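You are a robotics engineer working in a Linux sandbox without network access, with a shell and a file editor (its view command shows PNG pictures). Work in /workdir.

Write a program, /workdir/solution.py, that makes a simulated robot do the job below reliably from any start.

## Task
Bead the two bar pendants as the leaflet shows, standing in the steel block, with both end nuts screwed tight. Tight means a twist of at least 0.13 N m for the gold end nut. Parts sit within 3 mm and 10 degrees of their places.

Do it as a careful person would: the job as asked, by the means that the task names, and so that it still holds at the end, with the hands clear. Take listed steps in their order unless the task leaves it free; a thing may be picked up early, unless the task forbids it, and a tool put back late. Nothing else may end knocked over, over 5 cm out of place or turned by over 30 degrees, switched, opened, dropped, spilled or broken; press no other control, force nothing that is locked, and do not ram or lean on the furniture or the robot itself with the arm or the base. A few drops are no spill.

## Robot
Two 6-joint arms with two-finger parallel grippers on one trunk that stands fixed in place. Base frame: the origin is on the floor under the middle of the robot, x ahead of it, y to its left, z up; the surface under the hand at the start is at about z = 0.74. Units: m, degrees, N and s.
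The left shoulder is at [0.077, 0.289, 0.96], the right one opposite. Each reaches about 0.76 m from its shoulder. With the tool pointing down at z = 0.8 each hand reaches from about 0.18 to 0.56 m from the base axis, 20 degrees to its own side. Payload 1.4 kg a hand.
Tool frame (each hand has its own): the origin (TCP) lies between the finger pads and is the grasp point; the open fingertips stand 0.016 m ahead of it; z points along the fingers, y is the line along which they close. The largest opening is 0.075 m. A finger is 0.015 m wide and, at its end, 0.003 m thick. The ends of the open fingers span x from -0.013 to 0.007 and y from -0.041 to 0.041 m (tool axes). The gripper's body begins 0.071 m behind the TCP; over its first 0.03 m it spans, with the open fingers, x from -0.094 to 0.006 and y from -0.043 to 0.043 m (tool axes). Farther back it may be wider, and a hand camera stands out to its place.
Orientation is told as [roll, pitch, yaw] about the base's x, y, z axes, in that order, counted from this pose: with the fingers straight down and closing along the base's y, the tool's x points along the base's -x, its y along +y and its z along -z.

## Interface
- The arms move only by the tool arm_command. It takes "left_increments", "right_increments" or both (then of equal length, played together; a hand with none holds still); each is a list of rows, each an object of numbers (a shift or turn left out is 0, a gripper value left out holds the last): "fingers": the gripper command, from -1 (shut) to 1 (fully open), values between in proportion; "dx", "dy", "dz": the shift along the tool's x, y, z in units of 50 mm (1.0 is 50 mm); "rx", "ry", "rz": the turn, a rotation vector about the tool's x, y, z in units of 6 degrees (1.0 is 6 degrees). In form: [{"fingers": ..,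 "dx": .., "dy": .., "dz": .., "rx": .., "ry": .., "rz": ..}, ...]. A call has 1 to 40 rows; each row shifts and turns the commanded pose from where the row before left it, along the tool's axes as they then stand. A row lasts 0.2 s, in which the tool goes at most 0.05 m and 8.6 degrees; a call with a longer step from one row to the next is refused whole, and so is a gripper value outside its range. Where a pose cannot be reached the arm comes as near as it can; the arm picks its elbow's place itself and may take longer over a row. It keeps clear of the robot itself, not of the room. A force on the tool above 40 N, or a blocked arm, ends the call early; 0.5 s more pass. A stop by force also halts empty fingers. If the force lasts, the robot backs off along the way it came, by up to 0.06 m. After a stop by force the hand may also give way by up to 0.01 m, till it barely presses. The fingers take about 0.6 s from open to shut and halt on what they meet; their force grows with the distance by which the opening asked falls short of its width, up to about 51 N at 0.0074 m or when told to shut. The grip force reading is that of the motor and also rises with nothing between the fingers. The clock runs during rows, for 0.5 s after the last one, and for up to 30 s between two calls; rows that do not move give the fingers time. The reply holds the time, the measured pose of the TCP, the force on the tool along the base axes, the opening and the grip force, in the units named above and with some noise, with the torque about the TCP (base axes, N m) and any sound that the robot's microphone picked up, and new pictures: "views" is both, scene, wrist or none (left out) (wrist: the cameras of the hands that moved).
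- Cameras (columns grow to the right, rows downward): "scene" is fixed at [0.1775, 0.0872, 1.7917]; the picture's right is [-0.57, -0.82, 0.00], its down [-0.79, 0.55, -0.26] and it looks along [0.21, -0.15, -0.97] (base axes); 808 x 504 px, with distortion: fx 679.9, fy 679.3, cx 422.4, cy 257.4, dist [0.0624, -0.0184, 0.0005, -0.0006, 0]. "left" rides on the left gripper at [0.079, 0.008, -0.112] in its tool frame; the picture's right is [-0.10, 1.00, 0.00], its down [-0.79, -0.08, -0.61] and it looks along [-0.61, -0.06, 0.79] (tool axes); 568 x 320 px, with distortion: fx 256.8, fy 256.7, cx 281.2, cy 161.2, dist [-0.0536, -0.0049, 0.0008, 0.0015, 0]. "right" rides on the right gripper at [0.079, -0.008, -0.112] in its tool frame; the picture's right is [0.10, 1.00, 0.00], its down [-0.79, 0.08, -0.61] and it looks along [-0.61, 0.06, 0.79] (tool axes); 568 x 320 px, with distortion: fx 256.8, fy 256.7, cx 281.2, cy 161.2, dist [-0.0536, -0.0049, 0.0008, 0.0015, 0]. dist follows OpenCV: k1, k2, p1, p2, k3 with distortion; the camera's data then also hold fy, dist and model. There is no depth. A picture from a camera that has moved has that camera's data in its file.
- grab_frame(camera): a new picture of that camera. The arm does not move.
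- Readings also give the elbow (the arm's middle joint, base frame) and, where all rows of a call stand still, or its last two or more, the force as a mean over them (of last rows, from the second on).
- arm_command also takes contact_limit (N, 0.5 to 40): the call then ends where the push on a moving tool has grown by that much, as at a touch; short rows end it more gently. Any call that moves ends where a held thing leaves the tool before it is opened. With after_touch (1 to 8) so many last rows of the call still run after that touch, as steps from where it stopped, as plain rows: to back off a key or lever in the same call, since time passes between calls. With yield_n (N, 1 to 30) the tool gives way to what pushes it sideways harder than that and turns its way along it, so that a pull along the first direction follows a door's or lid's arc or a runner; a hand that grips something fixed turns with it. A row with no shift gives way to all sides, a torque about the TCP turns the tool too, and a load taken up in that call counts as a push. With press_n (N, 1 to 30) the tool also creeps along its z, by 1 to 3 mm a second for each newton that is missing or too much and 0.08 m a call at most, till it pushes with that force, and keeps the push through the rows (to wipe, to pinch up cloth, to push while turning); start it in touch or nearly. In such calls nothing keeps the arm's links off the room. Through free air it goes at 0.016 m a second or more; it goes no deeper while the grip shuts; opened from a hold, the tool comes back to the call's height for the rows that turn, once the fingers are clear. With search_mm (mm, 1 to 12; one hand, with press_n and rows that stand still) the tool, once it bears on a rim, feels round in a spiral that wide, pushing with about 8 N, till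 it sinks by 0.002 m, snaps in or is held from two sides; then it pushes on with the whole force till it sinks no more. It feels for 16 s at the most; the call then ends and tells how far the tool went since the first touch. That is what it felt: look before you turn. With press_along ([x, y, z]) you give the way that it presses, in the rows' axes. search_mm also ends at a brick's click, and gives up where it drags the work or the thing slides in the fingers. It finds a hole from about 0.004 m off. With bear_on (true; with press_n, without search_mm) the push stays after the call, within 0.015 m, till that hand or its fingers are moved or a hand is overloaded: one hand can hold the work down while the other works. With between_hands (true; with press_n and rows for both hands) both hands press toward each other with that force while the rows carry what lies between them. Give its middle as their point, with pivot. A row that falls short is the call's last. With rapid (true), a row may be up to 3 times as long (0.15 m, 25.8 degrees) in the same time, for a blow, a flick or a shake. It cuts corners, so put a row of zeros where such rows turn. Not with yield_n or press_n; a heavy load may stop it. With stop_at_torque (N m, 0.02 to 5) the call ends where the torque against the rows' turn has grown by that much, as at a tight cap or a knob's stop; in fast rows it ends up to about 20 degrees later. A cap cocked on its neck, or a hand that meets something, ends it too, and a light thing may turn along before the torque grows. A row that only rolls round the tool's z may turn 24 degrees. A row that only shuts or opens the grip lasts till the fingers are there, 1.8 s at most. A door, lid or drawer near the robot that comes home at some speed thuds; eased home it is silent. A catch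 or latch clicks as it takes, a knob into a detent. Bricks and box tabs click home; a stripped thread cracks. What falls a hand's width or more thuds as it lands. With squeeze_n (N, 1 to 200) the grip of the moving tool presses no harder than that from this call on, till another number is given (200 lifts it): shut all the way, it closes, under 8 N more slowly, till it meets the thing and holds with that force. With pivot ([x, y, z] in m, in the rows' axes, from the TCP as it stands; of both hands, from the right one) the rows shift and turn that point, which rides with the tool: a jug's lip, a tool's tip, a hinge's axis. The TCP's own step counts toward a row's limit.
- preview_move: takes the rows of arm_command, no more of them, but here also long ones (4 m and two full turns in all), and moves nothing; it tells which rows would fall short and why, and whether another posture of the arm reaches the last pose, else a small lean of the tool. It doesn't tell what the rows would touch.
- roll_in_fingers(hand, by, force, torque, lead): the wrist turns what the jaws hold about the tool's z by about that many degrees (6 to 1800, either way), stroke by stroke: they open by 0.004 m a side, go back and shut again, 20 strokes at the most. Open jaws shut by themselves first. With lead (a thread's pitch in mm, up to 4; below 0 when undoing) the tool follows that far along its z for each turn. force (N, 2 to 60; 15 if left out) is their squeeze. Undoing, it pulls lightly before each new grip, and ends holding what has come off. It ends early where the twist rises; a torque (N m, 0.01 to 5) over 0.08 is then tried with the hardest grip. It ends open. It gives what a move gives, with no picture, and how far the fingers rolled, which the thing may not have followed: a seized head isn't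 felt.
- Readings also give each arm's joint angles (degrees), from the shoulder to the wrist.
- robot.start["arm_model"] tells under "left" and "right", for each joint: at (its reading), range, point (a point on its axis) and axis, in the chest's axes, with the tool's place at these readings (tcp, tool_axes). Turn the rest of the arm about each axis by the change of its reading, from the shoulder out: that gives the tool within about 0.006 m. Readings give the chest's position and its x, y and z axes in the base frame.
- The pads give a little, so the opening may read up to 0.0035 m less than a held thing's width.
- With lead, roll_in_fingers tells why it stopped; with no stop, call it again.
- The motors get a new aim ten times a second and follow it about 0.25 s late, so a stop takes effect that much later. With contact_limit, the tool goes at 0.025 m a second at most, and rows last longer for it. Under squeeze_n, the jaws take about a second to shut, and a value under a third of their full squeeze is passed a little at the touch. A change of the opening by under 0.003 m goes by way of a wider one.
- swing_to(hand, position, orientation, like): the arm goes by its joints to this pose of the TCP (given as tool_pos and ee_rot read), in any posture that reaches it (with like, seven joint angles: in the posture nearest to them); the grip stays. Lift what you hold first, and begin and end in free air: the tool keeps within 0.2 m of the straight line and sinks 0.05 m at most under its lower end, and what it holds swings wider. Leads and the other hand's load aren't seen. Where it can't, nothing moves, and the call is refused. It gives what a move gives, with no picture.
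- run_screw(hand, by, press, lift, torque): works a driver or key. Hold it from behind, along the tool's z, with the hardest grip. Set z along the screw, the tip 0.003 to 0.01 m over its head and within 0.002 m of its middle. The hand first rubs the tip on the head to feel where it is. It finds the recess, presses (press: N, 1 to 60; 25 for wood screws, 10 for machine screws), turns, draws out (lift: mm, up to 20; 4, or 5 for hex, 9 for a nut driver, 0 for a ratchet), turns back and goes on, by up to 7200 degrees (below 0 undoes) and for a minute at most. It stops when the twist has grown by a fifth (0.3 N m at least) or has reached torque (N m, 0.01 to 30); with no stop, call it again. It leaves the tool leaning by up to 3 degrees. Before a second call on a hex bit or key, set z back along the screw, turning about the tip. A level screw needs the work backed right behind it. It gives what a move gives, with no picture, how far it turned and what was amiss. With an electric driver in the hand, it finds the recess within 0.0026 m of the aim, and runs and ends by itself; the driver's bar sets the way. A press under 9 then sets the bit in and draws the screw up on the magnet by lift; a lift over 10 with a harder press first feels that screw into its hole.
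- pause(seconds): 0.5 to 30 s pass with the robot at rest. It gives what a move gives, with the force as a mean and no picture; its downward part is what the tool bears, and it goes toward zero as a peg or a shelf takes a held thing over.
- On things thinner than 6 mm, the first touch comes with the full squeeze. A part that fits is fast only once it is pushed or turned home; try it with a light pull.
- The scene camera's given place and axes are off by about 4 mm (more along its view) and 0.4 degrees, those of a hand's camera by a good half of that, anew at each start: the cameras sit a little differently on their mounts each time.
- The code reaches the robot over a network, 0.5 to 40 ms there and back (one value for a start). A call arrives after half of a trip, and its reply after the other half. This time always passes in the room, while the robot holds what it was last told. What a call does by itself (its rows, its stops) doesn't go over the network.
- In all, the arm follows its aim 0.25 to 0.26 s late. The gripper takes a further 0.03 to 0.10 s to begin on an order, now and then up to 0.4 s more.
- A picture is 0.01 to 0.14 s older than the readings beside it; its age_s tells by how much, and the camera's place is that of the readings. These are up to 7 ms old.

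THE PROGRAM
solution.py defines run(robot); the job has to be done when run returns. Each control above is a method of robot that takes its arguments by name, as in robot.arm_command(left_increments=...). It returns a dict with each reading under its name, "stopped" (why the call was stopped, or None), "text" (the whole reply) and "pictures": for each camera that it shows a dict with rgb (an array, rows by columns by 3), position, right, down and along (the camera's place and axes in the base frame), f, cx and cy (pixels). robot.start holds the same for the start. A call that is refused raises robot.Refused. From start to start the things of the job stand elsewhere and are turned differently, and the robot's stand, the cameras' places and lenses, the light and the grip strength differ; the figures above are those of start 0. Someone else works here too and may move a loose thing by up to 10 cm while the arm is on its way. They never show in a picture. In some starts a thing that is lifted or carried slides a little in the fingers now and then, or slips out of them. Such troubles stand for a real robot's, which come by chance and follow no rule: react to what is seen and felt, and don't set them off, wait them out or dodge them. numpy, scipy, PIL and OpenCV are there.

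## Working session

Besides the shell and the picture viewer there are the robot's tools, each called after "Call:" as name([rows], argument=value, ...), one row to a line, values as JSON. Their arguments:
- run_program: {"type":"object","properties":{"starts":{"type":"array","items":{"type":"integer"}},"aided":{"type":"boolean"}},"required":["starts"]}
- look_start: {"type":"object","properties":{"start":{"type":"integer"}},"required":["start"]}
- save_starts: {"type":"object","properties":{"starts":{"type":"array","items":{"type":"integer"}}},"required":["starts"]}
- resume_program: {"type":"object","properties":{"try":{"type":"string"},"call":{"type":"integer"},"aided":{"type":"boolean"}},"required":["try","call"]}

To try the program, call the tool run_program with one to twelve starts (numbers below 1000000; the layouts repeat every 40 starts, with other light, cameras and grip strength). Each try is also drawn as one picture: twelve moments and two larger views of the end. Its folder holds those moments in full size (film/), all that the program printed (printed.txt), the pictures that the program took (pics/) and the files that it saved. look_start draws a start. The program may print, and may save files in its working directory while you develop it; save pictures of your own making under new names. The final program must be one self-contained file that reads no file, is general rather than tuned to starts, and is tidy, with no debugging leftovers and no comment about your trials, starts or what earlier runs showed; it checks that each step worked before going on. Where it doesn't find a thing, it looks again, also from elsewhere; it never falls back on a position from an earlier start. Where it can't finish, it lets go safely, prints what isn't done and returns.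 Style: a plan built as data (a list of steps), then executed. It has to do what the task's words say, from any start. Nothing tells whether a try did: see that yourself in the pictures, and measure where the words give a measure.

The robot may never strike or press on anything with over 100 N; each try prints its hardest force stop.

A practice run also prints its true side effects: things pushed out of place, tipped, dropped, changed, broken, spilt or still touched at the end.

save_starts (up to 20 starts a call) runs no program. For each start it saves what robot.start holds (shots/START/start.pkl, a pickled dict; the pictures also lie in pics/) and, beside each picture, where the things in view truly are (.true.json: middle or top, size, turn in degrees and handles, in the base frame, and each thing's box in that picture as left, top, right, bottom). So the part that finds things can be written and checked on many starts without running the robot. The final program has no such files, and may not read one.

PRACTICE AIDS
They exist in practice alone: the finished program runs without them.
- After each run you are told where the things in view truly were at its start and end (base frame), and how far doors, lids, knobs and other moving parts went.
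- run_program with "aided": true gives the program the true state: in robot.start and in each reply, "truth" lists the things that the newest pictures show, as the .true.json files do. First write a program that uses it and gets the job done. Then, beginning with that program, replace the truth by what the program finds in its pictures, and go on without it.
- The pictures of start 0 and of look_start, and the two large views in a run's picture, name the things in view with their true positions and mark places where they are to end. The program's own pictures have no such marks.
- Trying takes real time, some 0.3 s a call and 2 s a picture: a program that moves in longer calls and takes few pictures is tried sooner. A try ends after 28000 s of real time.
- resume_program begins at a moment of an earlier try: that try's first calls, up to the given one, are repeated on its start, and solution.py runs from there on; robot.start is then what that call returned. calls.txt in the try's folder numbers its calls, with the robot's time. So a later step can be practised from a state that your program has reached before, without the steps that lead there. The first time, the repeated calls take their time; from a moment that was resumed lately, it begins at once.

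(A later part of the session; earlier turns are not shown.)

```bash
cd /workdir; cat src/00_head.py src/10_geometry.py src/20_camera.py
```

```text
"""Bead two bar pendants, standing in the steel block, and screw their end nuts tight."""
import copy
from collections import namedtuple
from itertools import product

import cv2
import numpy as np
from scipy.spatial.transform import Rotation

UP = np.array([0.0, 0.0, 1.0])
HANDS = ("left", "right")


class Trouble(Exception):
    """A step did not work."""
# ---------------------------------------------------------------- geometry

DOWN = np.diag([-1.0, 1.0, -1.0])


def rot_x(a):
    c, s = np.cos(a), np.sin(a)
    return np.array([[1, 0, 0], [0, c, -s], [0, s, c]])


def rot_y(a):
    c, s = np.cos(a), np.sin(a)
    return np.array([[c, 0, s], [0, 1, 0], [-s, 0, c]])


def rot_z(a):
    c, s = np.cos(a), np.sin(a)
    return np.array([[c, -s, 0], [s, c, 0], [0, 0, 1]])


def rot(vector):
    return cv2.Rodrigues(np.array(vector, float))[0]


def rot_vector(matrix):
    return Rotation.from_matrix(matrix).as_rotvec()


def norm(v):
    return np.linalg.norm(v, axis=-1)


def unit(v):
    return np.asarray(v) / np.maximum(norm(v), 1e-12)[..., None]


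def flat(v):
    return np.asarray(v) * [1, 1, 0]


def angle_between(a, b):
    return np.degrees(np.arccos(np.clip(unit(a) @ unit(b), -1, 1)))


def turn_between(a, b):
    """The least rotation that takes direction a to direction b."""
    return rot(unit(np.cross(a, b)) * np.radians(angle_between(a, b)))


def attitude(yaw, lean):
    """Tool axes with the camera facing along yaw and the fingers leaning that way (degrees)."""
    return rot_z(np.radians(yaw)) @ rot_y(-np.radians(lean)) @ DOWN


def yaw_and_lean(R):
    yaw = np.arctan2(-R[0, 1], R[1, 1])
    return np.degrees(yaw), np.degrees(np.arctan2(-R[2, 0], -R[2, 2]))


def pose_for(point, place, R):
    """The pose that brings a point of the tool to a place."""
    return place - R @ point, R


def box_distance(beyond):
    """Distance from a box, given how far a point is beyond it along each axis."""
    return norm(np.maximum(beyond, 0)) + np.minimum(beyond.max(-1), 0)


def between(a, b, t):
    """The pose a fraction t of the way from pose a to pose b."""
    return a[0] + t * (b[0] - a[0]), rot(t * rot_vector(b[1] @ a[1].T)) @ a[1]


# ---------------------------------------------------------------- kinematics

BASE = {"left": np.array([0.06, 0.3, 0.96]), "right": np.array([0.06, -0.3, 0.96])}
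SHOULDER = np.array([0.02, 0, 0])
UPPER_ARM = np.array([0, 0, 0.264])
FOREARM = np.array([0.245, 0, 0.06])
WRIST = np.array([0, 0, -0.074])
WRIST_TO_TCP = np.array([0.044, 0, 0.1663])
JOINT_SIGNS = {"left": np.array([-1, 1, 1, 1, 1, 1]), "right": np.array([1, 1, 1, 1, -1, -1])}
JOINT_ZEROS = np.array([0, 0, 90, 90, 90, 0])
JOINT_LOW = np.radians([-140, -88, -70, -178, -88, -118])
JOINT_HIGH = np.radians([140, 118, 85, -2, 88, 118])


def chain(hand, q):
    """Places of shoulder, elbow, forearm's end, wrist and TCP; the wrist's and the tool's axes."""
    turn = rot_z(q[0])
    shoulder = BASE[hand] + turn @ SHOULDER
    elbow = shoulder + turn @ rot_y(q[1]) @ UPPER_ARM
    fore = elbow + turn @ rot_y(q[1] + q[2]) @ FOREARM
    wrist_axes = turn @ rot_y(q[1] + q[2] + q[3])
    wrist = fore + wrist_axes @ WRIST
    axes = wrist_axes @ rot_x(q[4]) @ rot_z(q[5]) @ DOWN
    return np.array([shoulder, elbow, fore, wrist, wrist + axes @ WRIST_TO_TCP]), wrist_axes, axes


def forward(hand, q):
    points, _, axes = chain(hand, q)
    return points[4], axes


def inverse(hand, pose):
    """Joint angles for a pose; out of reach, the elbow comes out straight, beyond its limit."""
    wrist = pose[0] - pose[1] @ WRIST_TO_TCP - BASE[hand]
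    turn = np.arctan2(wrist[1], wrist[0])
    m = rot_z(-turn) @ pose[1] @ DOWN
    pitch = np.arctan2(m[0, 2], m[2, 2])
    end = rot_z(-turn) @ wrist - rot_y(pitch) @ WRIST - SHOULDER
    a, b = norm(UPPER_ARM), norm(FOREARM)
    bend = np.arccos(np.clip((end @ end - a * a - b * b) / (2 * a * b), -1, 1))
    lift = np.arctan2(end[0], end[2]) - np.arctan2(b * np.sin(bend), a + b * np.cos(bend))
    elbow = bend - np.arctan2(FOREARM[0], FOREARM[2])
    return np.array([turn, lift, elbow, pitch - lift - elbow,
                     np.arcsin(np.clip(-m[1, 2], -1, 1)), np.arctan2(m[1, 0], m[1, 1])])


def jacobian(hand, q):
    """Shift and turn of the tool for each joint."""
    points, wrist_axes, axes = chain(hand, q)
    side = wrist_axes[:, 1]
    spins = np.array([UP, side, side, side, wrist_axes[:, 0], -axes[:, 2]])
    pivots = np.array([BASE[hand], *points[:4], points[3]])
    return np.vstack([np.cross(spins, points[4] - pivots).T, spins.T])


def gravity_load(hand, q):
    """Rough torque of the arm's own weight on joints 2 to 5 (N m)."""
    points, wrist_axes, axes = chain(hand, q)
    centres = np.vstack([(points[:3] + points[1:4]) / 2, points[3] + 0.07 * axes[:, 2]])
    weights = np.array([12.0, 10.0, 8.0, 8.0])
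    levers = [weights[i:] @ (centres[i:] - points[i]) for i in range(4)]
    spins = [wrist_axes[:, 1]] * 3 + [wrist_axes[:, 0]]
    return np.array([v[0] * s[1] - v[1] * s[0] for v, s in zip(levers, spins)])
# ---------------------------------------------------------------- pictures

def line_field(logs):
    """The direction of edges, at twice its angle, of about unit length along their crests."""
    image = cv2.GaussianBlur(2 * logs - logs.mean(2, keepdims=True), (0, 0), 0.7)
    gx, gy = (cv2.Sobel(image, cv2.CV_32F, *order) / 8 for order in ((1, 0), (0, 1)))
    xx, yy, xy = (gx * gx).mean(2), (gy * gy).mean(2), (gx * gy).mean(2)
    crest = cv2.dilate(xx + yy, np.ones((3, 3)))
    return np.dstack([yy - xx, -2 * xy]) / (crest + 0.01 ** 2)[..., None]


class View:
    """A picture with its camera's lens and pose."""

    def __init__(self, picture):
        self.rgb = picture["rgb"]
        self.light = ((self.rgb / 140.0) ** 1.3 / 1.3).astype(np.float32)
        self.p = np.array(picture["position"], float)
        u, _, v = np.linalg.svd(np.array([picture["right"], picture["down"], picture["along"]]).T)
        self.R = u @ v
        self.f = np.array([picture["f"], picture.get("fy", picture["f"])])
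        self.c = np.array([picture["cx"], picture["cy"]])
        self.dist = np.array(picture.get("dist", np.zeros(5)), float)
        self.hidden = np.zeros(self.rgb.shape[:2], bool)
        self.logs = np.log(self.rgb.astype(np.float32) + 15)
        self.lines = line_field(self.logs)

    def at(self, p, R):
        view = copy.copy(self)
        view.p, view.R = p, R
        return view

    def nudged(self, d):
        return self.at(self.p + d[:3], rot(d[3:6]) @ self.R)

    def pixels(self, local):
        z = np.maximum(local[..., 2], 1e-3)
        x, y = np.clip(local[..., 0] / z, -1.7, 1.7), np.clip(local[..., 1] / z, -1.2, 1.2)
        k, r = self.dist, x * x + y * y
        g = 1 + k[0] * r + k[1] * r * r
        return np.stack([x * g + 2 * k[2] * x * y + k[3] * (r + 2 * x * x),
                         y * g + k[2] * (r + 2 * y * y) + 2 * k[3] * x * y], -1) * self.f + self.c

    def project(self, points):
        return self.pixels((points - self.p) @ self.R)

    def depth(self, points):
        return (points - self.p) @ self.R[:, 2]

    def rays(self, uv):
        uv = np.asarray(uv, float)
        lens = np.array([[self.f[0], 0, self.c[0]], [0, self.f[1], self.c[1]], [0, 0, 1]])
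        xy = cv2.undistortPoints(uv.reshape(-1, 1, 2), lens, self.dist).reshape(uv.shape)
        return unit(np.concatenate([xy, np.ones_like(xy[..., :1])], -1)) @ self.R.T

    def on_level(self, uv, z):
        rays = self.rays(uv)
        return self.p + rays * ((z - self.p[2]) / np.minimum(rays[..., 2], -1e-3))[..., None]

    def shows(self, points, margin=4):
        """Whether points lie in the picture and are not behind the hand."""
        uv = self.project(points)
        size = np.array(self.hidden.shape[::-1])
        inside = ((uv > margin) & (uv < size - 1 - margin)).all(-1) & (self.depth(points) > 0.03)
        at = np.clip(uv, 0, size - 1).round().astype(int)
        return inside & ~self.hidden[at[..., 1], at[..., 0]]


def sample(image, uv):
    """Bilinear values of an image at pixel places of any shape."""
    places = uv.reshape(-1, 2).astype(np.float32)
    n = len(places)
    padded = np.vstack([places, np.zeros((1000 - n % 1000, 2), np.float32)])
    values = cv2.remap(image, padded.reshape(-1, 1000, 2), None, cv2.INTER_LINEAR,
                       borderMode=cv2.BORDER_REPLICATE)
    values = values.reshape(len(padded), -1)
    return values[:n].reshape(*uv.shape[:-1], values.shape[1])


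def find_edges(image, uv, along, rise, reach):
    """For each expected edge point: the edge found across it, the normal and a weight.

    rise is 1 where the picture must get brighter along the normal, -1 where darker, else 0.
    """
    normal = along[:, ::-1] * [-1, 1]
    steps = np.arange(-reach - 1.5, reach + 1.6, 0.5)
    line = uv[:, None] + steps[:, None] * normal[:, None]
    profile = sum(sample(image, line + side * along[:, None]) for side in (-1.2, 0, 1.2)) / 3
    slope = profile[:, 4:] + profile[:, 3:-1] - profile[:, 1:-3] - profile[:, :-4]
    steps = steps[2:-2]
    strength = np.sqrt(slope.mean(2) ** 2 + 4 * slope.var(2)) / 3
    middle = strength[:, 1:-1]
    score = ((middle >= strength[:, 2:]) & (middle > strength[:, :-2])) * np.sqrt(middle)
    score = score * np.exp(-(steps[1:-1] / reach) ** 2) * (rise * slope[:, 1:-1].sum(2).T >= 0).T
    best, rows = score.argmax(1) + 1, np.arange(len(uv))
    a, b, c = (strength[rows, best + i] for i in (-1, 0, 1))
    offset = steps[best] + np.clip(0.25 * (a - c) / np.minimum(a - 2 * b + c, -1e-6), -0.5, 0.5)
    contrast = b / (profile.mean((1, 2)) + 0.1) * (score.max(1) > 0)
    return uv + offset[:, None] * normal, normal, np.clip((contrast - 0.008) / 0.03, 0, 1)


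def fit_edges(image, outline, prior, reaches, bias=0.15):
    """Fit a model's parameters, as changes from their expected values, to a picture's edges.

    outline(d) picks the edge points seen at parameters d; it returns a function that gives their
    pixels for any parameters, their directions in the picture, their rise, and the edge that each
    is on. Returns the parameters, the picture's information on them, and which points fit.
    """
    d, held = np.zeros(len(prior)), np.linalg.inv(prior)
    for reach in reaches:
        pixels, along, rise, edge = outline(d)
        if len(edge) < 4:
            return d, np.zeros_like(prior), np.zeros(len(edge), bool)
        uv = pixels(d)
        found, normal, trust = find_edges(image, uv, along, rise, reach)
        slopes = np.stack([((pixels(d + 1e-5 * e) - uv) * normal).sum(1) / 1e-5
                           for e in np.eye(len(d))], 1)
        miss = ((uv - found) * normal).sum(1) - slopes @ d
        for narrowing in (2.5, 3.5, 5, 7):
            scale = max(0.45, reach / narrowing)
            weight = trust / (1 + ((miss + slopes @ d) / scale) ** 2) ** 2 / 0.4 ** 2
            weight /= 1 + 0.5 * bias ** 2 * np.bincount(edge, weight)[edge]
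            information = slopes.T @ (weight[:, None] * slopes)
            d = -np.linalg.solve(information + held, slopes.T @ (weight * miss))
    return d, information, (abs(miss + slopes @ d) < 0.8) & (trust > 0.2)


# ---------------------------------------------------------------- the hand in its own camera

FINGER_OUTER = np.array([[6.6, 3.22, 13], [6.6, 4.49, 6], [6.55, 5.55, 0], [6.56, 6.96, -8],
                         [6.7, 7.67, -12], [6.8, 9.18, -16], [6.8, 14.2, -28],
                         [6.76, 20.06, -42]]) / 1000
FINGER_INNER = np.array([[-49.2, 2.22, -34], [-37, 1.46, -20], [-22.4, 0.45, -4],
                         [-15.24, 0.08, 4], [-9.8, 0.12, 10]]) / 1000
FINGER_END = np.array([[6.17, 1.0, 15.96], [6.17, 1.6, 15.96]]) / 1000
FINGER_SECTIONS = [(16, -6, 2.6), (-12, -30, 7.7), (-50, -68, 23), (-80, -90, 25)]
MAX_OPENING = 0.0755


def nominal_mount(hand):
    """The camera's pose in the tool frame."""
    s = 1 if hand == "left" else -1
    along = unit([-0.6088, -0.0595 * s, 0.7911])
    down = unit(np.cross(along, [-0.0973 * s, 0.9952, 0]))
    return np.array([0.0796, 0.0078 * s, -0.1122]), np.array([np.cross(down, along), down, along]).T


def hand_hulls(opening):
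    """Convex pieces of fingers and gripper body in the tool frame."""
    hulls = [np.array([[x, y, z] for x in (0.007, -0.094) for y in (-0.045, 0.045)
                       for z in (-0.066, -0.105)])]
    for side in (-1, 1):
        rings = [[[x / 1000, side * (opening / 2 + y / 1000), z / 1000]
                  for x in (6.7, far) for y in (0, thick)] for z, far, thick in FINGER_SECTIONS]
        hulls += [np.array(a + b) for a, b in zip(rings, rings[1:])]
    return hulls


def cover(view, hulls, grow):
    """Mask of the pixels that convex pieces cover."""
    mask = np.zeros(view.rgb.shape[:2], np.uint8)
    for hull in hulls:
        corners = cv2.convexHull((view.project(hull) * 8).round().astype(np.int32))
        cv2.fillConvexPoly(mask, corners, 1, shift=3)
    return cv2.dilate(mask, cv2.getStructuringElement(cv2.MORPH_ELLIPSE, (2 * grow + 1,) * 2)) > 0


def fit_mount(view, opening, prior, reaches):
    """Correct a view, posed in the tool frame, by the outline of the empty fingers."""
    points, ahead, edges = [], [], []
    for side in (-1, 1):
        for line, count in ((FINGER_OUTER, 36), (FINGER_INNER, 24), (FINGER_END, 3)):
            line = (line + [0, opening / 2, 0]) * [1, side, 1]
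            run = np.r_[0, np.cumsum(norm(np.diff(line, axis=0)))]
            along = np.array([np.interp(np.linspace(0, run[-1], count), run, c) for c in line.T]).T
            points.append(along)
            ahead.append(along + 1e-4 * unit(np.gradient(along, axis=0)))
            edges.append(np.full(count, len(edges)))
    points, ahead, edges = np.vstack(points), np.vstack(ahead), np.hstack(edges)

    def pixels(d):
        return view.nudged(d).project(points)

    def outline(d):
        return pixels, unit(view.nudged(d).project(ahead) - pixels(d)), 0, edges

    return fit_edges(view.light, outline, prior, reaches)
```

```bash
cd /workdir; cat src/30_fixtures.py src/35_parts.py
```

```text
# ---------------------------------------------------------------- board, block and stand

TABLE_Z, BOARD_Z, STAND_Z, BLOCK_Z = 0.74, 0.75, 0.7642, 0.776
BOARD_HALF = np.array([0.11, 0.31])
STAND_HALF = np.array([0.016, 0.05])
BLOCK_HALF = np.array([0.032, 0.065])
SLOT_HALF = np.array([0.0024, 0.0065])
STAND_ON_BOARD = np.array([0.05, -0.2003, 0])
BLOCK_ON_BOARD = np.array([0.01, 0, 0])
SLOT_Y = {"left": 0.035, "right": -0.035}
BARS_IN_STAND = np.array([[0, 0.03, STAND_Z], [0, -0.03, STAND_Z]])
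PINS = np.array([[x, y, BOARD_Z + 0.004] for x in (-0.055, 0, 0.055)
                 for y in (0.126, 0.174, 0.222, 0.27) if x < 0.05 or y > 0.2])
CORNERS = np.array([[-1, -1], [1, -1], [1, 1], [-1, 1]])
FIRST_BLOCK_EDGE = 40

# Rounded edges show a little off the box: (outward, upward) for near top, far top and foot.
BOARD_TRIM = np.array([[-0.8, -1.9], [0.3, -1.2], [0.2, 1.9]]) / 1000
STAND_TRIM = np.array([[-0.2, 0.0], [-0.15, 0.3], [-0.3, 0.4]]) / 1000
BLOCK_TRIM = np.array([[-0.25, -0.7], [-0.15, 0.0], [0.25, 0.7]]) / 1000


class Box:
    """An upright box; place is (x, y, yaw)."""

    def __init__(self, place, half, foot, top, trim=np.zeros((3, 2))):
        self.place, self.half, self.foot, self.top = np.array(place, float), half, foot, top
        self.R, self.trim = rot_z(place[2]), trim

    def point(self, local):
        return flat(self.place) + np.asarray(local) @ self.R.T

    def local(self, points):
        return (points - flat(self.place)) @ self.R

    def place_of(self, offset):
        """The place of a box that stands in line with this one."""
        return self.point([*offset[:2], self.place[2]])

    def corners(self, z, trim=(0, 0)):
        return self.point(np.c_[CORNERS * (self.half + trim[0]), np.full(4, z + trim[1])])

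    def outside(self, points):
        """Level distance from the footprint; below zero inside it."""
        return box_distance(abs(self.local(points)[..., :2]) - self.half)

    def distance(self, points):
        return box_distance(np.stack([self.outside(points), points[..., 2] - self.top], -1))

    def edges(self, eye):
        """The edges that show from a place, each with the rise of brightness across it."""
        near, far, foot = map(self.corners, (self.top, self.top, self.foot), self.trim)
        if self.foot == self.top:
            return [(far[i - 1], far[i], 1) for i in range(4)]
        facing = [np.cross(far[i] - far[i - 1], UP) @ (eye - far[i]) > 0 for i in range(4)]
        edges = []
        for i in range(4):
            if facing[i]:
                edges += [(near[i - 1], near[i], -1), (foot[i - 1], foot[i], 1)]
            else:
                edges.append((far[i - 1], far[i], int(self.foot == TABLE_Z)))
            if facing[i] != facing[i - 1]:
                edges.append((foot[i - 1], far[i - 1], 0))
        return edges

    def hides(self, points, eye, margin=0.002):
        start = self.local(points)
        way = self.local(eye) - start + 1e-9
        a = (np.r_[-self.half, self.foot] - margin - start) / way
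        b = (np.r_[self.half, self.top] + margin - start) / way
        enter, leave = np.minimum(a, b).max(-1), np.maximum(a, b).min(-1)
        return (enter < leave) & (leave > 0)


class Fixtures:
    """The board with the bars' stand on it, and the block."""

    def __init__(self, board, block=None):
        self.board = Box(board, BOARD_HALF, TABLE_Z, BOARD_Z, BOARD_TRIM)
        self.stand = Box(self.board.place_of(STAND_ON_BOARD), STAND_HALF, BOARD_Z, STAND_Z, STAND_TRIM)
        if block is None:
            block = self.board.place_of(BLOCK_ON_BOARD)
        self.block = Box(block, BLOCK_HALF, BOARD_Z, BLOCK_Z, BLOCK_TRIM)
        self.slots = {side: Box(self.block.place_of([0, y]), SLOT_HALF, BLOCK_Z, BLOCK_Z)
                      for side, y in SLOT_Y.items()}

    def slot(self, side):
        return self.slots[side].point(UP * BLOCK_Z)

    def ground(self, points):
        """Height of the surface at these places."""
        z = np.full(np.shape(points)[:-1], TABLE_Z)
        for box, top in ((self.board, BOARD_Z), (self.stand, STAND_Z), (self.block, BLOCK_Z)):
            z = np.where(box.outside(points) < 0, top, z)
        return z

    def edge_points(self, view, empty_slots=(), gap=4):
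        """Points on the edges that a view shows: places, directions, rises, edge numbers."""
        boxes = [self.board, self.stand, self.block] + [self.slots[s] for s in empty_slots]
        t = np.linspace(0, 1, 100)
        rows = [np.zeros((0, 8))]
        for k, box in enumerate(boxes):
            for i, (a, b, rise) in enumerate(box.edges(view.p)):
                line = a + t[:, None] * (b - a)
                steps = norm(np.diff(view.project(line), axis=0)) * (view.depth(line[1:]) > 0.03)
                run = np.r_[0, np.cumsum(steps)]
                if run[-1] < 6:
                    continue
                n = max(1, int((run[-1] - 4) / gap))
                share = np.interp(2 + (np.arange(n) + 0.5) / n * (run[-1] - 4), run, t)
                line = a + share[:, None] * (b - a)
                seen = view.shows(line)
                for other in (self.stand, self.block):
                    if other is not box and k < 3:
                        seen &= ~other.hides(line, view.p)
                rows.append(np.c_[line, np.tile([*unit(b - a), rise, 20 * k + i], (n, 1))][seen])
        rows = np.vstack(rows)
        points = rows[:, :3]
        along = unit(view.project(points + 1e-4 * rows[:, 3:6]) - view.project(points))
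        return points, along, rows[:, 6], rows[:, 7].astype(int)


def edge_field(view, blur=1.5):
    """The picture's gradient, nearly of unit length on any clear edge."""
    grey = cv2.GaussianBlur(np.log(view.rgb.astype(np.float32) + 20).mean(2), (0, 0), blur)
    field = np.dstack([cv2.Sobel(grey, cv2.CV_32F, 1, 0), cv2.Sobel(grey, cv2.CV_32F, 0, 1)]) / 8
    field *= ~view.hidden[..., None]
    field[[0, -1]] = field[:, [0, -1]] = 0
    return field / (norm(field)[..., None] + 0.006)


def edge_support(field, uv, along):
    gradient = sample(field, uv)
    return (gradient ** 2).sum(-1) - 2 * (gradient * along).sum(-1) ** 2


def rough_turn(view, fixtures, span=32):
    """The turn of the camera that best lays the fixtures' edges on the picture's."""
    whole = copy.copy(view)
    whole.hidden = np.zeros_like(view.hidden)
    points, along, _, edge = fixtures.edge_points(whole, gap=6)
    field, steps = edge_field(view), np.arange(-span, span + 1, 2.0) / view.f[0]
    best, turn = -np.inf, np.zeros(3)
    for roll in np.radians([-4.5, -3, -1.5, 0, 1.5, 3, 4.5]):
        turns = np.array([[a, b, roll] for a in steps for b in steps])
        uv = view.pixels((points - view.p) @ view.R @ Rotation.from_rotvec(turns).as_matrix())
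        score = edge_support(field, uv, along) @ (1.0 + (edge >= FIRST_BLOCK_EDGE))
        if score.max() > best:
            best, turn = score.max(), turns[score.argmax()]
    return view.R @ turn


def fit_fixtures(view, fixtures, prior, reaches, empty_slots=(), start=np.zeros(9)):
    """Fit the camera's pose (six numbers) and the block's place (three) to a picture."""
    def outline(d):
        now = Fixtures(fixtures.board.place, fixtures.block.place + start[6:] + d[6:])
        points, along, rise, edge = now.edge_points(view.nudged(start + d), empty_slots)
        on_block = edge >= FIRST_BLOCK_EDGE
        in_block = now.block.local(points[on_block])

        def pixels(e):
            place = fixtures.block.place + start[6:] + e[6:]
            points[on_block] = flat(place) + in_block @ rot_z(place[2]).T
            return view.nudged(start + e).project(points)

        return pixels, along, rise, edge

    d, information, fits = fit_edges(view.light, outline, prior, reaches)
    return start + d, information, fits


def board_guesses(view, count=3):
    """The likeliest places of the board in a picture: a dark slab, with the orange stand on it."""
    cell, half = 0.004, 96
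    x, y = np.meshgrid(np.arange(-0.15, 1.02, cell), np.arange(-0.75, 0.75, cell), indexing="ij")
    plane = np.dstack([x, y, np.full_like(x, BOARD_Z)])
    logs = np.log(sample(view.rgb.astype(np.float32), view.project(plane)) + 20)
    seen = view.shows(plane).astype(np.uint8)

    def slopes(image, seen=None):
        image = cv2.GaussianBlur(image.astype(np.float32), (0, 0), 1.2)
        field = np.dstack([cv2.Sobel(image, cv2.CV_32F, 1, 0), cv2.Sobel(image, cv2.CV_32F, 0, 1)]) / 8
        if seen is not None:
            field *= cv2.erode(seen, np.ones((7, 7)))[..., None] / (norm(field)[..., None] + 0.02)
        return field

    field = np.dstack([slopes(-logs.mean(2), seen), slopes(logs[..., 0] - logs[..., 2], seen)])
    patch = np.dstack([*np.mgrid[-half:half + 1, -half:half + 1] * cell, np.zeros((2 * half + 1,) * 2)])
    yaws, scores = np.radians(np.arange(-24, 24.1, 1.5)), []
    for yaw in yaws:
        fixtures = Fixtures([0, 0, yaw])
        board, stand = (np.clip(0.5 - box.outside(patch) / cell, 0, 1)
                        for box in (fixtures.board, fixtures.stand))
        scores.append(cv2.matchTemplate(field, np.dstack([slopes(board), slopes(stand)]), cv2.TM_CCORR))
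    scores, guesses = np.array(scores), []
    for _ in range(count):
        k, i, j = np.unravel_index(scores.argmax(), scores.shape)
        guesses.append(np.array([x[i + half, 0], y[0, j + half], yaws[k]]))
        scores[:, max(i - 8, 0):i + 9, max(j - 8, 0):j + 9] = -np.inf
    return guesses
# ---------------------------------------------------------------- beads, nuts and bars

def rings(profile, count=40):
    """Points on a turned shape about z, from (radius, height) pairs in mm."""
    a = np.linspace(0, 2 * np.pi, count, endpoint=False)
    return np.vstack([np.c_[r * np.cos(a), r * np.sin(a), np.full(count, z)] for r, z in profile]) / 1000


Kind = namedtuple("Kind", "points half radius width squeeze")
BEAD = Kind(rings([(r, s * z) for r, z in ((5.3, 6), (6.4, 5.5), (7.1, 4.4), (7.4, 2)) for s in (-1, 1)]),
            0.006, 0.0075, 0.0137, 15)
NUT = Kind(rings([(6.5, -8)] + [(6.5 * np.cos(a), 1.5 + 6.5 * np.sin(a)) for a in np.linspace(0, 1.5, 8)]),
           0.008, 0.0065, 0.0124, 20)
BAR = Kind(rings([(7, -4.5), (7, 4.5)]), 0.0045, 0.007, 0.013, 30)
TIP = Kind(rings([(1.5, -7.5), (1.5, -2.3), (0.9, -1.5)], 16), 0.003, 0.0015, 0.003, 0)
TAB_HALF, TAB_LENGTH, BAR_HEIGHT = np.array([0.002, 0.006, 0]), 0.012, 0.064
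BAR_PIECES = [rings([(7, 4.5)]), rings([(1.5, 4.5), (1.5, 16)]),
              np.array(list(product((-2, 2), (-6, 6), (-16.5, -4.5)))) / 1000]


class Part:
    """A bead (named by its colour), a nut, or a bar, whose middle is taken to be its collar's."""

    def __init__(self, name, centre, axis=UP):
        self.name, self.centre, self.axis = name, np.array(centre, float), np.array(axis, float)
        self.kind = {"nut": NUT, "bar": BAR, "tip": TIP}.get(name, BEAD)

    def moved(self, centre, axis=None):
        return Part(self.name, centre, self.axis if axis is None else axis)

    @property
    def tilt(self):
        return angle_between(self.axis, UP)

    @property
    def points(self):
        return self.centre + self.kind.points @ turn_between(UP, self.axis).T

    @property
    def pieces(self):
        """Convex pieces whose outlines show in a picture."""
        more = BAR_PIECES if self.kind is BAR else []
        return [self.points] + [self.centre + piece @ turn_between(UP, self.axis).T for piece in more]

    @property
    def depth(self):
        """How far its lowest point is below its middle."""
        return self.centre[2] - self.points[:, 2].min()

    def balls(self):
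        """Balls (x, y, z, radius) that take up its room."""
        balls = [np.r_[self.centre, 0.008]]
        if self.kind is BAR:
            balls += [np.r_[self.centre + h * self.axis, 0.004] for h in np.arange(0.008, 0.06, 0.005)]
        return balls


def silhouette(view, points, gap=1.5):
    """Evenly spaced points on the outline of a convex shape, and its directions in the picture."""
    uv = view.project(points)
    loop = cv2.convexHull(uv.astype(np.float32), returnPoints=False)[:, 0]
    loop = np.r_[loop, loop[0]]
    run = np.r_[0, np.cumsum(norm(np.diff(uv[loop], axis=0)))]
    at = np.linspace(0, run[-1], max(12, int(run[-1] / gap)), endpoint=False)
    line = np.array([np.interp(at, run, c) for c in points[loop].T]).T
    uv = view.project(line)
    return line, unit(np.roll(uv, -1, 0) - np.roll(uv, 1, 0))


def circle(centre, axis, radius, count=16):
    return centre + rings([(1000 * radius, 0)], count) @ turn_between(UP, axis).T


def likeness(view, part, shifts):
    """How well a picture shows a part's outline and bore, at each of many shifts from its place."""
    line, along = map(np.vstack, zip(*(silhouette(view, piece) for piece in part.pieces)))
    places = line + shifts[:, None]
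    seen = view.shows(places)
    doubled = np.c_[along[:, 0] ** 2 - along[:, 1] ** 2, 2 * along[:, 0] * along[:, 1]]
    support = (sample(view.lines, view.project(places)) * doubled).sum(2)
    score = (support * seen).sum(1) / (0.7 * seen.sum(1) + 0.3 * len(line))
    facing = part.axis @ unit(view.p - part.centre)
    if part.kind is BEAD and abs(facing) > 0.3:
        end = part.centre + np.sign(facing) * BEAD.half * part.axis
        bore, liner, face = (sample(view.logs, view.project(circle(end, part.axis, r) + shifts[:, None])).mean(2)
                             for r in (0.0011, 0.0029, 0.0045))
        score += (0.25 * np.tanh((liner - bore) / 0.15).mean(1)
                  + 0.15 * np.tanh((liner - face) / 0.15).mean(1)) * view.shows(end + shifts)
    return score


def level_ways(view, place):
    """Level shifts that move a place by one unit across the line of sight."""
    ray = unit(place - view.p)
    ahead = unit(flat(ray))
    return np.array([ahead / max(-ray[2], 0.25), np.cross(UP, ahead)])


def search(view, part, ways, spans):
    """The shift of a part, within spans along two ways, that best fits a picture; and its likeness."""
    best = np.zeros(2)
    for reach, step in ((spans, 0.0005), ((0.0005, 0.0005), 0.000125)):
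        grid = best + np.array(list(product(*(np.arange(-r, r + 1e-6, step) for r in reach))))
        score = likeness(view, part, grid @ ways) - 0.04 * norm(grid / spans) ** 2
        best = grid[score.argmax()]
    return best @ ways, score.max()
```

```bash
cd /workdir; cat src/40_arm.py src/50_space.py
```

```text
# ---------------------------------------------------------------- where the hands truly are

class Calibration:
    """Kalman estimate of both arms' errors and of the block's place, refined by every picture."""

    OFFSET, SAG, PLAY, LOCAL = slice(0, 6), slice(6, 10), slice(10, 16), slice(16, 22)
    TOOL, ROOT, SIZE = slice(22, 28), slice(28, 34), 34
    USUAL = np.radians(np.r_[np.zeros(6), 0.05, 0.05, 0.4, 1.0, -0.11, [-0.03] * 5, np.zeros(16), -0.9, 0])
    SPREAD = np.r_[np.radians([0.3, 0.3, 0.3, 2.5, 1.5, 2, 0.03, 0.08, 0.2, 0.5] + [0.03] * 6),
                   np.radians([0.06, 0.06, 0.06, 0.1, 0.1, 0.1]),
                   [0.0007] * 3, np.radians([0.3] * 3), [0.004] * 3, np.radians([0.2, 0.3, 0.6])]

    def __init__(self):
        self.index = {hand: np.arange(self.SIZE) + i * self.SIZE for i, hand in enumerate(HANDS)}
        self.start_over(np.zeros(3))

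    def start_over(self, board):
        """Know nothing but the board's place."""
        self.board = board
        self.x = np.r_[self.USUAL, self.USUAL, Fixtures(board).block.place]
        self.P = np.diag(np.r_[self.SPREAD, self.SPREAD, 0.002, 0.002, 0.015] ** 2)
        for axis in (0, 1):
            both = [index[self.ROOT][axis] for index in self.index.values()]
            self.P[np.ix_(both, both)] += 0.015 ** 2
        self.seen_at = {}

    def fixtures(self):
        return Fixtures(self.board, self.x[-3:])

    def bend(self, hand, q, play, e):
        return (e[self.OFFSET] + e[self.LOCAL] + e[self.PLAY] * play
                + np.r_[0, e[self.SAG] * gravity_load(hand, q), 0])

    def true_pose(self, hand, q, play, e=None):
        e = self.x[self.index[hand]] if e is None else e
        p, R = forward(hand, q + self.bend(hand, q, play, e))
        tool, root = e[self.TOOL], e[self.ROOT]
        tip = rot(root[3:])
        return BASE[hand] + root[:3] + tip @ (p + R @ tool[:3] - BASE[hand]), tip @ R @ rot(tool[3:])

    def joints_for(self, hand, pose, play=0.0):
        """The joint readings at which the tool truly has this pose."""
        e = self.x[self.index[hand]]
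        tool, root = e[self.TOOL], e[self.ROOT]
        tip = rot(root[3:]).T
        R = tip @ pose[1] @ rot(tool[3:]).T
        q = inverse(hand, (BASE[hand] + tip @ (pose[0] - root[:3] - BASE[hand]) - R @ tool[:3], R))
        return q - self.bend(hand, q - self.bend(hand, q, play, e), play, e)

    def forget(self, hand, q):
        """The local part of the error fades as the arm leaves the place of its last picture."""
        moved = norm(q - self.seen_at.get(hand, q))
        self.seen_at[hand] = q
        keep = 0.97 * np.exp(-moved / 0.3)
        i = self.index[hand][self.LOCAL]
        self.x[i] *= keep
        self.P[i] *= keep
        self.P[:, i] *= keep
        self.P[i, i] += (1 - keep ** 2) * self.SPREAD[self.LOCAL] ** 2

    def camera_pose(self, arm, e=None):
        p, R = self.true_pose(arm.hand, arm.q, arm.play, e)
        return p + R @ arm.mount[0], R @ arm.mount[1]

    def touched(self, arm, point, z):
        """Learn from a point of the tool being at a known height."""
        def height(e):
            p, R = self.true_pose(arm.hand, arm.q, arm.play, e)
            return p[2] + R[2] @ point

        self.forget(arm.hand, arm.q)
        index, slopes = self.index[arm.hand], np.zeros(len(self.x))
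        now = height(self.x[index])
        slopes[index] = [(height(self.x[index] + step) - now) / 1e-5 for step in 1e-5 * np.eye(self.SIZE)]
        gain = self.P @ slopes / (slopes @ self.P @ slopes + 0.0004 ** 2)
        self.x += gain * (z - now)
        self.P -= np.outer(gain, slopes @ self.P)

    def locate(self, arm, view, empty_slots):
        """Pose a hand's picture by the fixtures in it, and learn from it. Tells what share fitted."""
        index = self.index[arm.hand]
        self.forget(arm.hand, arm.q)
        view.p, view.R = self.camera_pose(arm)
        slopes = np.zeros((9, len(self.x)))
        slopes[6:, -3:] = np.eye(3)
        for i, step in zip(index, 1e-5 * np.eye(self.SIZE)):
            p, R = self.camera_pose(arm, self.x[index] + step)
            spin = R @ view.R.T
            slopes[:6, i] = np.r_[p - view.p, spin[2, 1], spin[0, 2], spin[1, 0]] / 1e-5
        prior = slopes @ self.P @ slopes.T
        fixtures = self.fixtures()
        doubt = np.sqrt(np.trace(prior[3:6, 3:6])) * view.f[0]
        result = None
        if doubt < 6:
            result = fit_fixtures(view, fixtures, prior, (5, 3, 2, 2), empty_slots)
        if result is None or result[2].sum() < 0.6 * len(result[2]):
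            turn = rough_turn(view, fixtures, 32 if doubt > 6 else 12)
            loose = prior + np.diag([0.003] * 3 + [0.02] * 3 + [0] * 3) ** 2
            result = fit_fixtures(view, fixtures, loose, (8, 6, 4, 3, 2, 2), empty_slots,
                                  np.r_[0, 0, 0, turn, 0, 0, 0])
        d, information, fits = result
        view.fits = fits
        if fits.sum() < max(25, (0.55 if doubt < 6 else 0.72) * len(fits)):
            return 0.0
        gain = self.P @ slopes.T @ np.linalg.solve(np.eye(9) + information @ prior, information)
        if doubt < 6:
            self.x += self.P @ slopes.T @ np.linalg.solve(prior, d)
        else:
            self.x += gain @ d
        self.P -= gain @ slopes @ self.P
        self.P = (self.P + self.P.T) / 2
        view.p, view.R = self.camera_pose(arm)
        return fits.mean()


# ---------------------------------------------------------------- moving an arm

TRAVEL_Z = 0.9
STILL = [{"dx": 0.0}]
TRUNK_CORNER = np.array([0.164, 0.855])
BULKY_POINTS = np.array([[0.086, y, -0.117, 0.017] for y in (-0.008, 0.008)]
                        + [[x, s * y, z, 0.004] for s in (-1, 1) for x, y, z in (
                            (0.007, 0.035, 0.016), (0.007, 0.057, -0.055), (-0.092, 0.057, -0.055),
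                            (0.007, 0.045, -0.1), (-0.092, 0.045, -0.1))])


def finger_command(opening):
    return float(np.clip(2 * opening / MAX_OPENING - 1, -1, 1))


class Arm:
    """One arm, moved to true poses, with the friction of its joints fed forward."""

    FRICTION = np.radians([0.22, 0.75, 0.55, 0.43, 0.4, 0.33])
    STIFFNESS = np.array([80.0, 80, 80, 10, 10, 10])
    PLAY_WIDTH = np.radians(0.1)
    STRETCHED = np.radians(-36)
    SHOULDER, WRIST = np.array([0, 1, 0, 0, 0, 0]), np.array([0, 0, 0, 1, 1, 0])

    def __init__(self, robot, hand, calibration):
        self.robot, self.hand, self.calibration = robot, hand, calibration
        self.mount = nominal_mount(hand)
        self.mount_doubt = np.diag([0.002, 0.0015, 0.0025] + [0.004] * 3) ** 2
        self.q, self.play = None, np.zeros(6)
        self.read(robot.start)
        self.aim, self.anchored = None, False

    def read(self, reply):
        """Take over the readings; joint angles and tool pose together give finer joint angles."""
        hand = self.hand
        coarse = np.delete(reply[hand + "_joint angles"], 2)
        coarse = np.radians(coarse - JOINT_ZEROS) * JOINT_SIGNS[hand]
        turn = Rotation.from_euler("xyz", reply[hand + "_ee_rot"], degrees=True).as_matrix()
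        p, R = forward(hand, coarse)
        weight = np.array([10.0] * 3 + [1.0] * 3)
        miss = np.r_[reply[hand + "_tool_pos"] - p, rot_vector(turn @ DOWN @ R.T)] * weight
        slopes = jacobian(hand, coarse) * weight[:, None]
        q = coarse + np.linalg.solve(slopes.T @ slopes + np.eye(6), slopes.T @ miss)
        if self.q is not None:
            self.play = np.clip(self.play + (q - self.q) / self.PLAY_WIDTH, -1, 1)
        self.q, self.reply = q, reply
        self.opening = reply[hand + "_opening"]

    @property
    def pose(self):
        return self.calibration.true_pose(self.hand, self.q, self.play)

    @property
    def lag(self):
        """How far each joint is behind its aim."""
        return inverse(self.hand, self.aim) - self.q

    def place(self, point):
        """Where a point of the tool is."""
        p, R = self.pose
        return p + R @ point

    def reaches(self, pose, margin=5.0):
        """Whether a pose is so many degrees inside the joints' limits, and clear of the trunk."""
        q = self.calibration.joints_for(self.hand, pose)
        points, _, R = chain(self.hand, q)
        if (min((q - JOINT_LOW).min(), (JOINT_HIGH - q).min()) < np.radians(margin)
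                or norm(points[4] - pose[0]) > 0.06 or norm(flat(points[3] - BASE[self.hand])) < 0.2):
            return False
        beyond = (points[4] + BULKY_POINTS[:, :3] @ R.T)[:, ::2] - TRUNK_CORNER
        return bool((box_distance(beyond) > BULKY_POINTS[:, 3] + 0.001 * margin).all())

    def eased(self, pose):
        """A pose near this one, at its height, that is well in reach."""
        base = BASE[self.hand]
        easy = (flat(base) + 0.36 * unit(flat(pose[0] - base)) + UP * pose[0][2],
                attitude(self.bearing(pose[0]), 15))
        trials = (between(pose, easy, t) for t in np.arange(0, 1, 0.04))
        return next((trial for trial in trials if self.reaches(trial)), easy)

    def way_up(self, pose):
        """Poses from a low pose up to the height of travel."""
        p, R = pose
        heights = [z for z in p[2] + np.array([0.012, 0.035, 0.07, 0.11]) if z < TRAVEL_Z - 0.01]
        way = [(flat(p) + UP * z, R) for z in heights + [max(TRAVEL_Z, p[2])]]
        return [self.eased(step) if step[0][2] > p[2] + 0.02 else step for step in way]

    def bearing(self, point):
        way = point - BASE[self.hand]
        return np.degrees(np.arctan2(way[1], way[0]))

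    def anchor(self):
        """Give the motors an aim that is known: the pose that they are at."""
        self.aim = forward(self.hand, self.q)
        angles = Rotation.from_matrix(self.aim[1] @ DOWN).as_euler("xyz", degrees=True)
        try:
            self.read(self.robot.swing_to(hand=self.hand, position=self.aim[0].tolist(),
                                          orientation=angles.tolist()))
            self.anchored = True
        except self.robot.Refused:
            self.anchored = False

    def row_to(self, q):
        """Rows that take the motors' aim to these joint angles; the robot rounds them as here."""
        goal = forward(self.hand, q)
        start = self.aim
        n = int(max(norm(goal[0] - start[0]) / 0.048, norm(rot_vector(goal[1] @ start[1].T)) / 0.145)) + 1
        rows = []
        for i in range(n):
            p, R = between(start, goal, (i + 1) / n)
            shift = ((p - self.aim[0]) @ self.aim[1]).round(4)
            turn = np.degrees(rot_vector(self.aim[1].T @ R)).round(2)
            rows.append(dict(zip(("dx", "dy", "dz", "rx", "ry", "rz"), np.r_[shift / 0.05, turn / 6].tolist())))
            self.aim = self.aim[0] + self.aim[1] @ shift, self.aim[1] @ rot(np.radians(turn))
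        return rows

    def send(self, rows, look=False, **options):
        """Play rows; tells whether all of them ran."""
        if look:
            rows = rows + STILL
        for first in range(0, len(rows), 40):
            views = "wrist" if look and first + 40 >= len(rows) else "none"
            reply = self.robot.arm_command(**{self.hand + "_increments": rows[first:first + 40]},
                                           views=views, **options)
            self.read(reply)
            if reply["stopped"] or "as far as the arm can" in reply["text"]:
                self.anchor()
                return False
        return True

    def move(self, rows, look=False):
        """Play rows, and wait for a stretched arm, which is slow to come to rest."""
        if inverse(self.hand, self.aim)[2] > self.STRETCHED:
            return self.send(rows, look)
        done = self.send(rows + 2 * STILL)
        for _ in range(8):
            before = self.q
            self.send(STILL)
            if abs(self.q - before).max() < np.radians(0.1):
                break
        return self.send([], look) and done

    def give(self, q, force):
        """How far the joints must be aimed past these angles for the tool to push with a force."""
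        return jacobian(self.hand, q)[:3].T @ force / self.STIFFNESS

    def follow(self, poses, step=0.03, turn=6.0, opening=None, push=0 * UP, look=False):
        """Move the tool along straight lines through true poses, pushing with a force."""
        hand, model = self.hand, self.calibration
        path, last = [], self.pose
        for pose in poses:
            angle = np.degrees(norm(rot_vector(pose[1] @ last[1].T)))
            n = int(max(norm(pose[0] - last[0]) / step, angle / turn)) + 1
            path += [between(last, pose, (i + 1) / n) for i in range(n)]
            last = pose
        slack = model.x[model.index[hand]][model.PLAY]
        link, rows, travel = self.q + slack * self.play, [], np.zeros(6)
        for pose in path:
            goal = model.joints_for(hand, pose)
            change, link = goal - link, goal
            travel = np.where(change * travel > 0, travel + change, change)
            give = self.give(goal, push)
            way = np.clip((travel + give) / np.radians(0.04), -1, 1)
            if not rows:
                rows += self.row_to(self.q + give + 0.7 * self.FRICTION * way)
            rows += self.row_to(goal + give + (self.FRICTION - slack) * way)
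        if opening is not None:
            rows[0]["fingers"] = finger_command(opening)
        return self.move(rows, look)

    def go(self, *poses, **options):
        """Move through free air."""
        if not self.follow(poses, **options):
            raise Trouble(f"the {self.hand} arm was stopped on its way")
        if not self.anchored:
            self.anchor()

    def travel(self, goal, **options):
        """Go up, across and down to a pose."""
        up, down = self.way_up(self.pose), self.way_up(goal)[::-1]
        ends = []
        for p, R in (up[-1], down[0]):
            yaw, lean = yaw_and_lean(R)
            ends.append(np.r_[p, (yaw - self.bearing(p) + 180) % 360 - 180, lean])
        change = abs(ends[1] - ends[0])
        count = int(max(norm(change[:3]) / 0.038, norm(change[3:]) / 7)) + 1
        across = [self.eased((v[:3], attitude(self.bearing(v[:3]) + v[3], v[4])))
                  for v in np.linspace(*ends, count + 1)[1:-1]]
        self.go(*up, *across, *down, goal, step=0.042, turn=8.3, **options)

    def change_for(self, point, place):
        """Turns of the shoulder and the wrist alone that take a point of the tool to a place."""
        used, change = np.flatnonzero(self.SHOULDER + self.WRIST), np.zeros(6)
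        for _ in range(3):
            p, R = self.calibration.true_pose(self.hand, self.q + change, self.play)
            slopes = jacobian(self.hand, self.q + change)
            slopes = slopes[:3] + np.cross(slopes[3:].T, R @ point).T
            change[used] += np.linalg.solve(slopes[:, used], place - p - R @ point)
        return change

    def turn_joints(self, change, steps=2, look=False):
        """Turn some joints; the others stay, held by their friction alone."""
        way = np.sign(change)
        lag = self.lag * way
        lag = way * np.where(lag > 0.4 * self.FRICTION, np.minimum(lag, 2.5 * self.FRICTION), 0.8 * self.FRICTION)
        rows = [self.row_to(self.q + lag + change * (i + 1) / steps) for i in range(steps)]
        return self.move(sum(rows, []), look)

    def relax(self, look=False):
        """Stop pushing."""
        self.turn_joints(np.zeros(6), 1, look)

    def line_up(self, point, place, within=0.0005):
        """Turn the wrist till the shoulder alone would take a point of the tool to a place."""
        for _ in range(5):
            change = self.change_for(point, place) * self.WRIST
            miss = abs(change) * norm(jacobian(self.hand, self.q)[:3].T)
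            log("    line up", miss[3:5] * np.sign(change[3:5]) * 1e3, np.degrees(self.lag))
            if norm(miss) < within:
                break
            self.turn_joints(change * (miss > 0.4 * within))

    def lower(self, point, z, look=False):
        """Take a point of the tool toward a height by the shoulder alone; tells the height reached."""
        place = self.place(point)
        lever = np.cross(jacobian(self.hand, self.q)[3:, 1], place - chain(self.hand, self.q)[0][0])
        self.turn_joints(self.SHOULDER * (z - place[2]) / lever[2], int(abs(z - place[2]) / 0.004) + 1, look)
        return self.place(point)[2]

    def come_down(self, point, place, beyond, within=0.0005):
        """From just above, take a point of the tool through a place; tells how far below it got."""
        self.line_up(point, place, 0.002)
        self.lower(point, place[2] + 0.004)
        self.line_up(point, place, within)
        z = self.lower(point, place[2] - beyond)
        log("    down", (self.place(point) - place) * 1e3, np.degrees(self.lag))
        return place[2] - z

    def push_about(self, point, place, forces):
        """With the shoulder bearing down toward a place, push with one force after another."""
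        goal, rows = self.q + self.change_for(point, place), []
        for force in forces:
            give = self.give(goal, force) * [1, 0, 0, 1, 1, 1]
            rows += self.row_to(goal + give + self.SHOULDER * (self.give(goal, force * UP) + self.FRICTION))
        self.move(rows)

    def fingers(self, opening, look=False, **options):
        self.send([{"fingers": finger_command(opening)}] + STILL, look, **options)

    def picture(self):
        """The newest picture, posed in the tool frame, with the hand marked."""
        pictures = self.reply.get("pictures") or {}
        if self.hand not in pictures:
            pictures = self.robot.grab_frame(camera=self.hand)["pictures"]
        view = View(pictures[self.hand]).at(*self.mount)
        view.hidden = cover(view, hand_hulls(self.opening), 4)
        return view

    def learn_mount(self):
        """Find where the camera sits from a picture of the open, empty fingers."""
        view = self.picture()
        first = np.trace(self.mount_doubt[:3, :3]) > 0.002 ** 2
        d, information, fits = fit_mount(view, self.opening, self.mount_doubt,
                                            (10, 8, 6, 4, 3, 2, 2) if first else (3, 2, 2))
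        if fits.mean() > 0.7:
            view = view.nudged(d)
            self.mount = view.p, view.R
            self.mount_doubt = np.linalg.inv(np.linalg.inv(self.mount_doubt) + information)
        return fits.mean() > 0.7
# ---------------------------------------------------------------- room for the hand

PAD_EDGE, FINGER_TIP = 0.0067, 0.0175
BODY_BOXES = np.array([[[-0.094, -0.045, -0.11], [0.007, 0.045, -0.066]],
                       [[0.0, -0.021, -0.133], [0.099, 0.021, -0.103]]])


def finger_section(z):
    """The far edge and the thickness of a finger at places along it."""
    along, far, thick = np.array(FINGER_SECTIONS[::-1]).T / 1000
    return np.interp(z, along, far), np.interp(z, along, thick)


def fingertip(R):
    """The lowest point of the fingertips' ends, midway between them, in the tool frame."""
    return np.array([0.0062 if R[2, 0] < 0 else -0.006, 0, FINGER_TIP])


def pad_point(R, height, shift):
    """The point of the pads that is at a height above the fingertips, a shift ahead of the middle."""
    up, corner = R[2], fingertip(R)
    x = -0.0028 * up[0] - shift
    return np.array([x, 0, corner[2] + (height - up[0] * (x - corner[0])) / up[2]])


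class Space:
    """What stands in a hand's way: the fixtures, balls for small things, and the things around."""

    def __init__(self, fixtures, balls):
        self.fixtures = fixtures
        self.balls = np.vstack([np.c_[fixtures.board.point(PINS), np.full(len(PINS), 0.0025)], *balls])

    def clearance(self, pose, narrow, wide, floor):
        """The least gap to the hand while it opens from narrow to wide; its tips may be on the floor."""
        p, R = pose
        centres, radii = (self.balls[:, :3] - p) @ R, self.balls[:, 3]
        x, y, z = centres.T
        far, thick = finger_section(z)
        gaps = [box_distance(np.c_[np.maximum(x - PAD_EDGE, 0.76 * (far - x)),
                                   np.maximum(narrow / 2 - abs(y), abs(y) - wide / 2 - thick),
                                   np.maximum(z - FINGER_TIP, -0.085 - z)]) - radii]
        gaps += [box_distance(np.maximum(low - centres, centres - high)) - radii - 0.003
                 for low, high in BODY_BOXES]
        fingers, body = self.hand_points(pose, narrow, wide)
        gaps.append(body[:, 2] - self.fixtures.ground(body) - 0.004)
        for box in (self.fixtures.board, self.fixtures.stand, self.fixtures.block):
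            if box.top > floor + 0.002:
                gaps += [box.distance(fingers), box.distance(body) - 0.004]
        return np.hstack(gaps).min()

    @staticmethod
    def hand_points(pose, narrow, wide):
        """Points on the fingers' edges, and on the corners of the gripper's body and the camera."""
        z = np.r_[np.arange(16, -31, -3), -40, -50, -65, -80] / 1000
        far, thick = finger_section(z)
        fingers = np.vstack([np.c_[PAD_EDGE + t * (far - PAD_EDGE), side * y, z] for side in (-1, 1)
                             for t in (0, 0.5, 1) for y in (narrow / 2 + 0 * z, wide / 2 + thick)])
        body = [corner for box in BODY_BOXES for corner in product(*box.T)]
        body += [(-0.09, side * (wide / 2 + 0.024), -0.055) for side in (-1, 1)]
        return pose[0] + fingers @ pose[1].T, pose[0] + np.array(body) @ pose[1].T

    def overhang(self, pose, wide, place):
        """How far the hand stands out past a place toward the leaflet or the things beside the board."""
        x, y, z = self.fixtures.board.local(np.vstack(self.hand_points(pose, 0, wide))).T
        at = self.fixtures.board.local(place)
        ahead = (x - 0.5 * (z - TABLE_Z)).max() - max(0.15, at[0] + 0.016)
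        aside = (abs(y) * (z < TABLE_Z + 0.07)).max() - max(0.42, abs(at[1]) + 0.03)
        return max(ahead, aside, 0)

    def risk(self, arm, pose, narrow, wide, floor):
        """A cost for coming down to a pose: none with room to spare, infinite if it can't be done."""
        if not (arm.reaches(pose) and arm.reaches((pose[0] + 0.012 * UP, pose[1]))):
            return np.inf
        gap = self.clearance(pose, narrow, wide, floor)
        if gap > 0:
            gap = min(gap, *(self.clearance(step, wide, wide, floor) for step in arm.way_up(pose)[1:]))
        if gap < 0:
            return np.inf
        return 8 * max(0, 1 - gap / 0.005) ** 2 + self.overhang(pose, wide, pose[0]) / 0.01


def cheapest(options, extra_cost):
    """Of (cost, option) pairs, the option that costs least once its extra cost is added; or None."""
    best, choice = np.inf, None
    for cost, option in sorted(options, key=lambda pair: pair[0]):
        if cost >= best:
            break
        cost += extra_cost(option)
        if cost < best:
            best, choice = cost, option
    return choice
```

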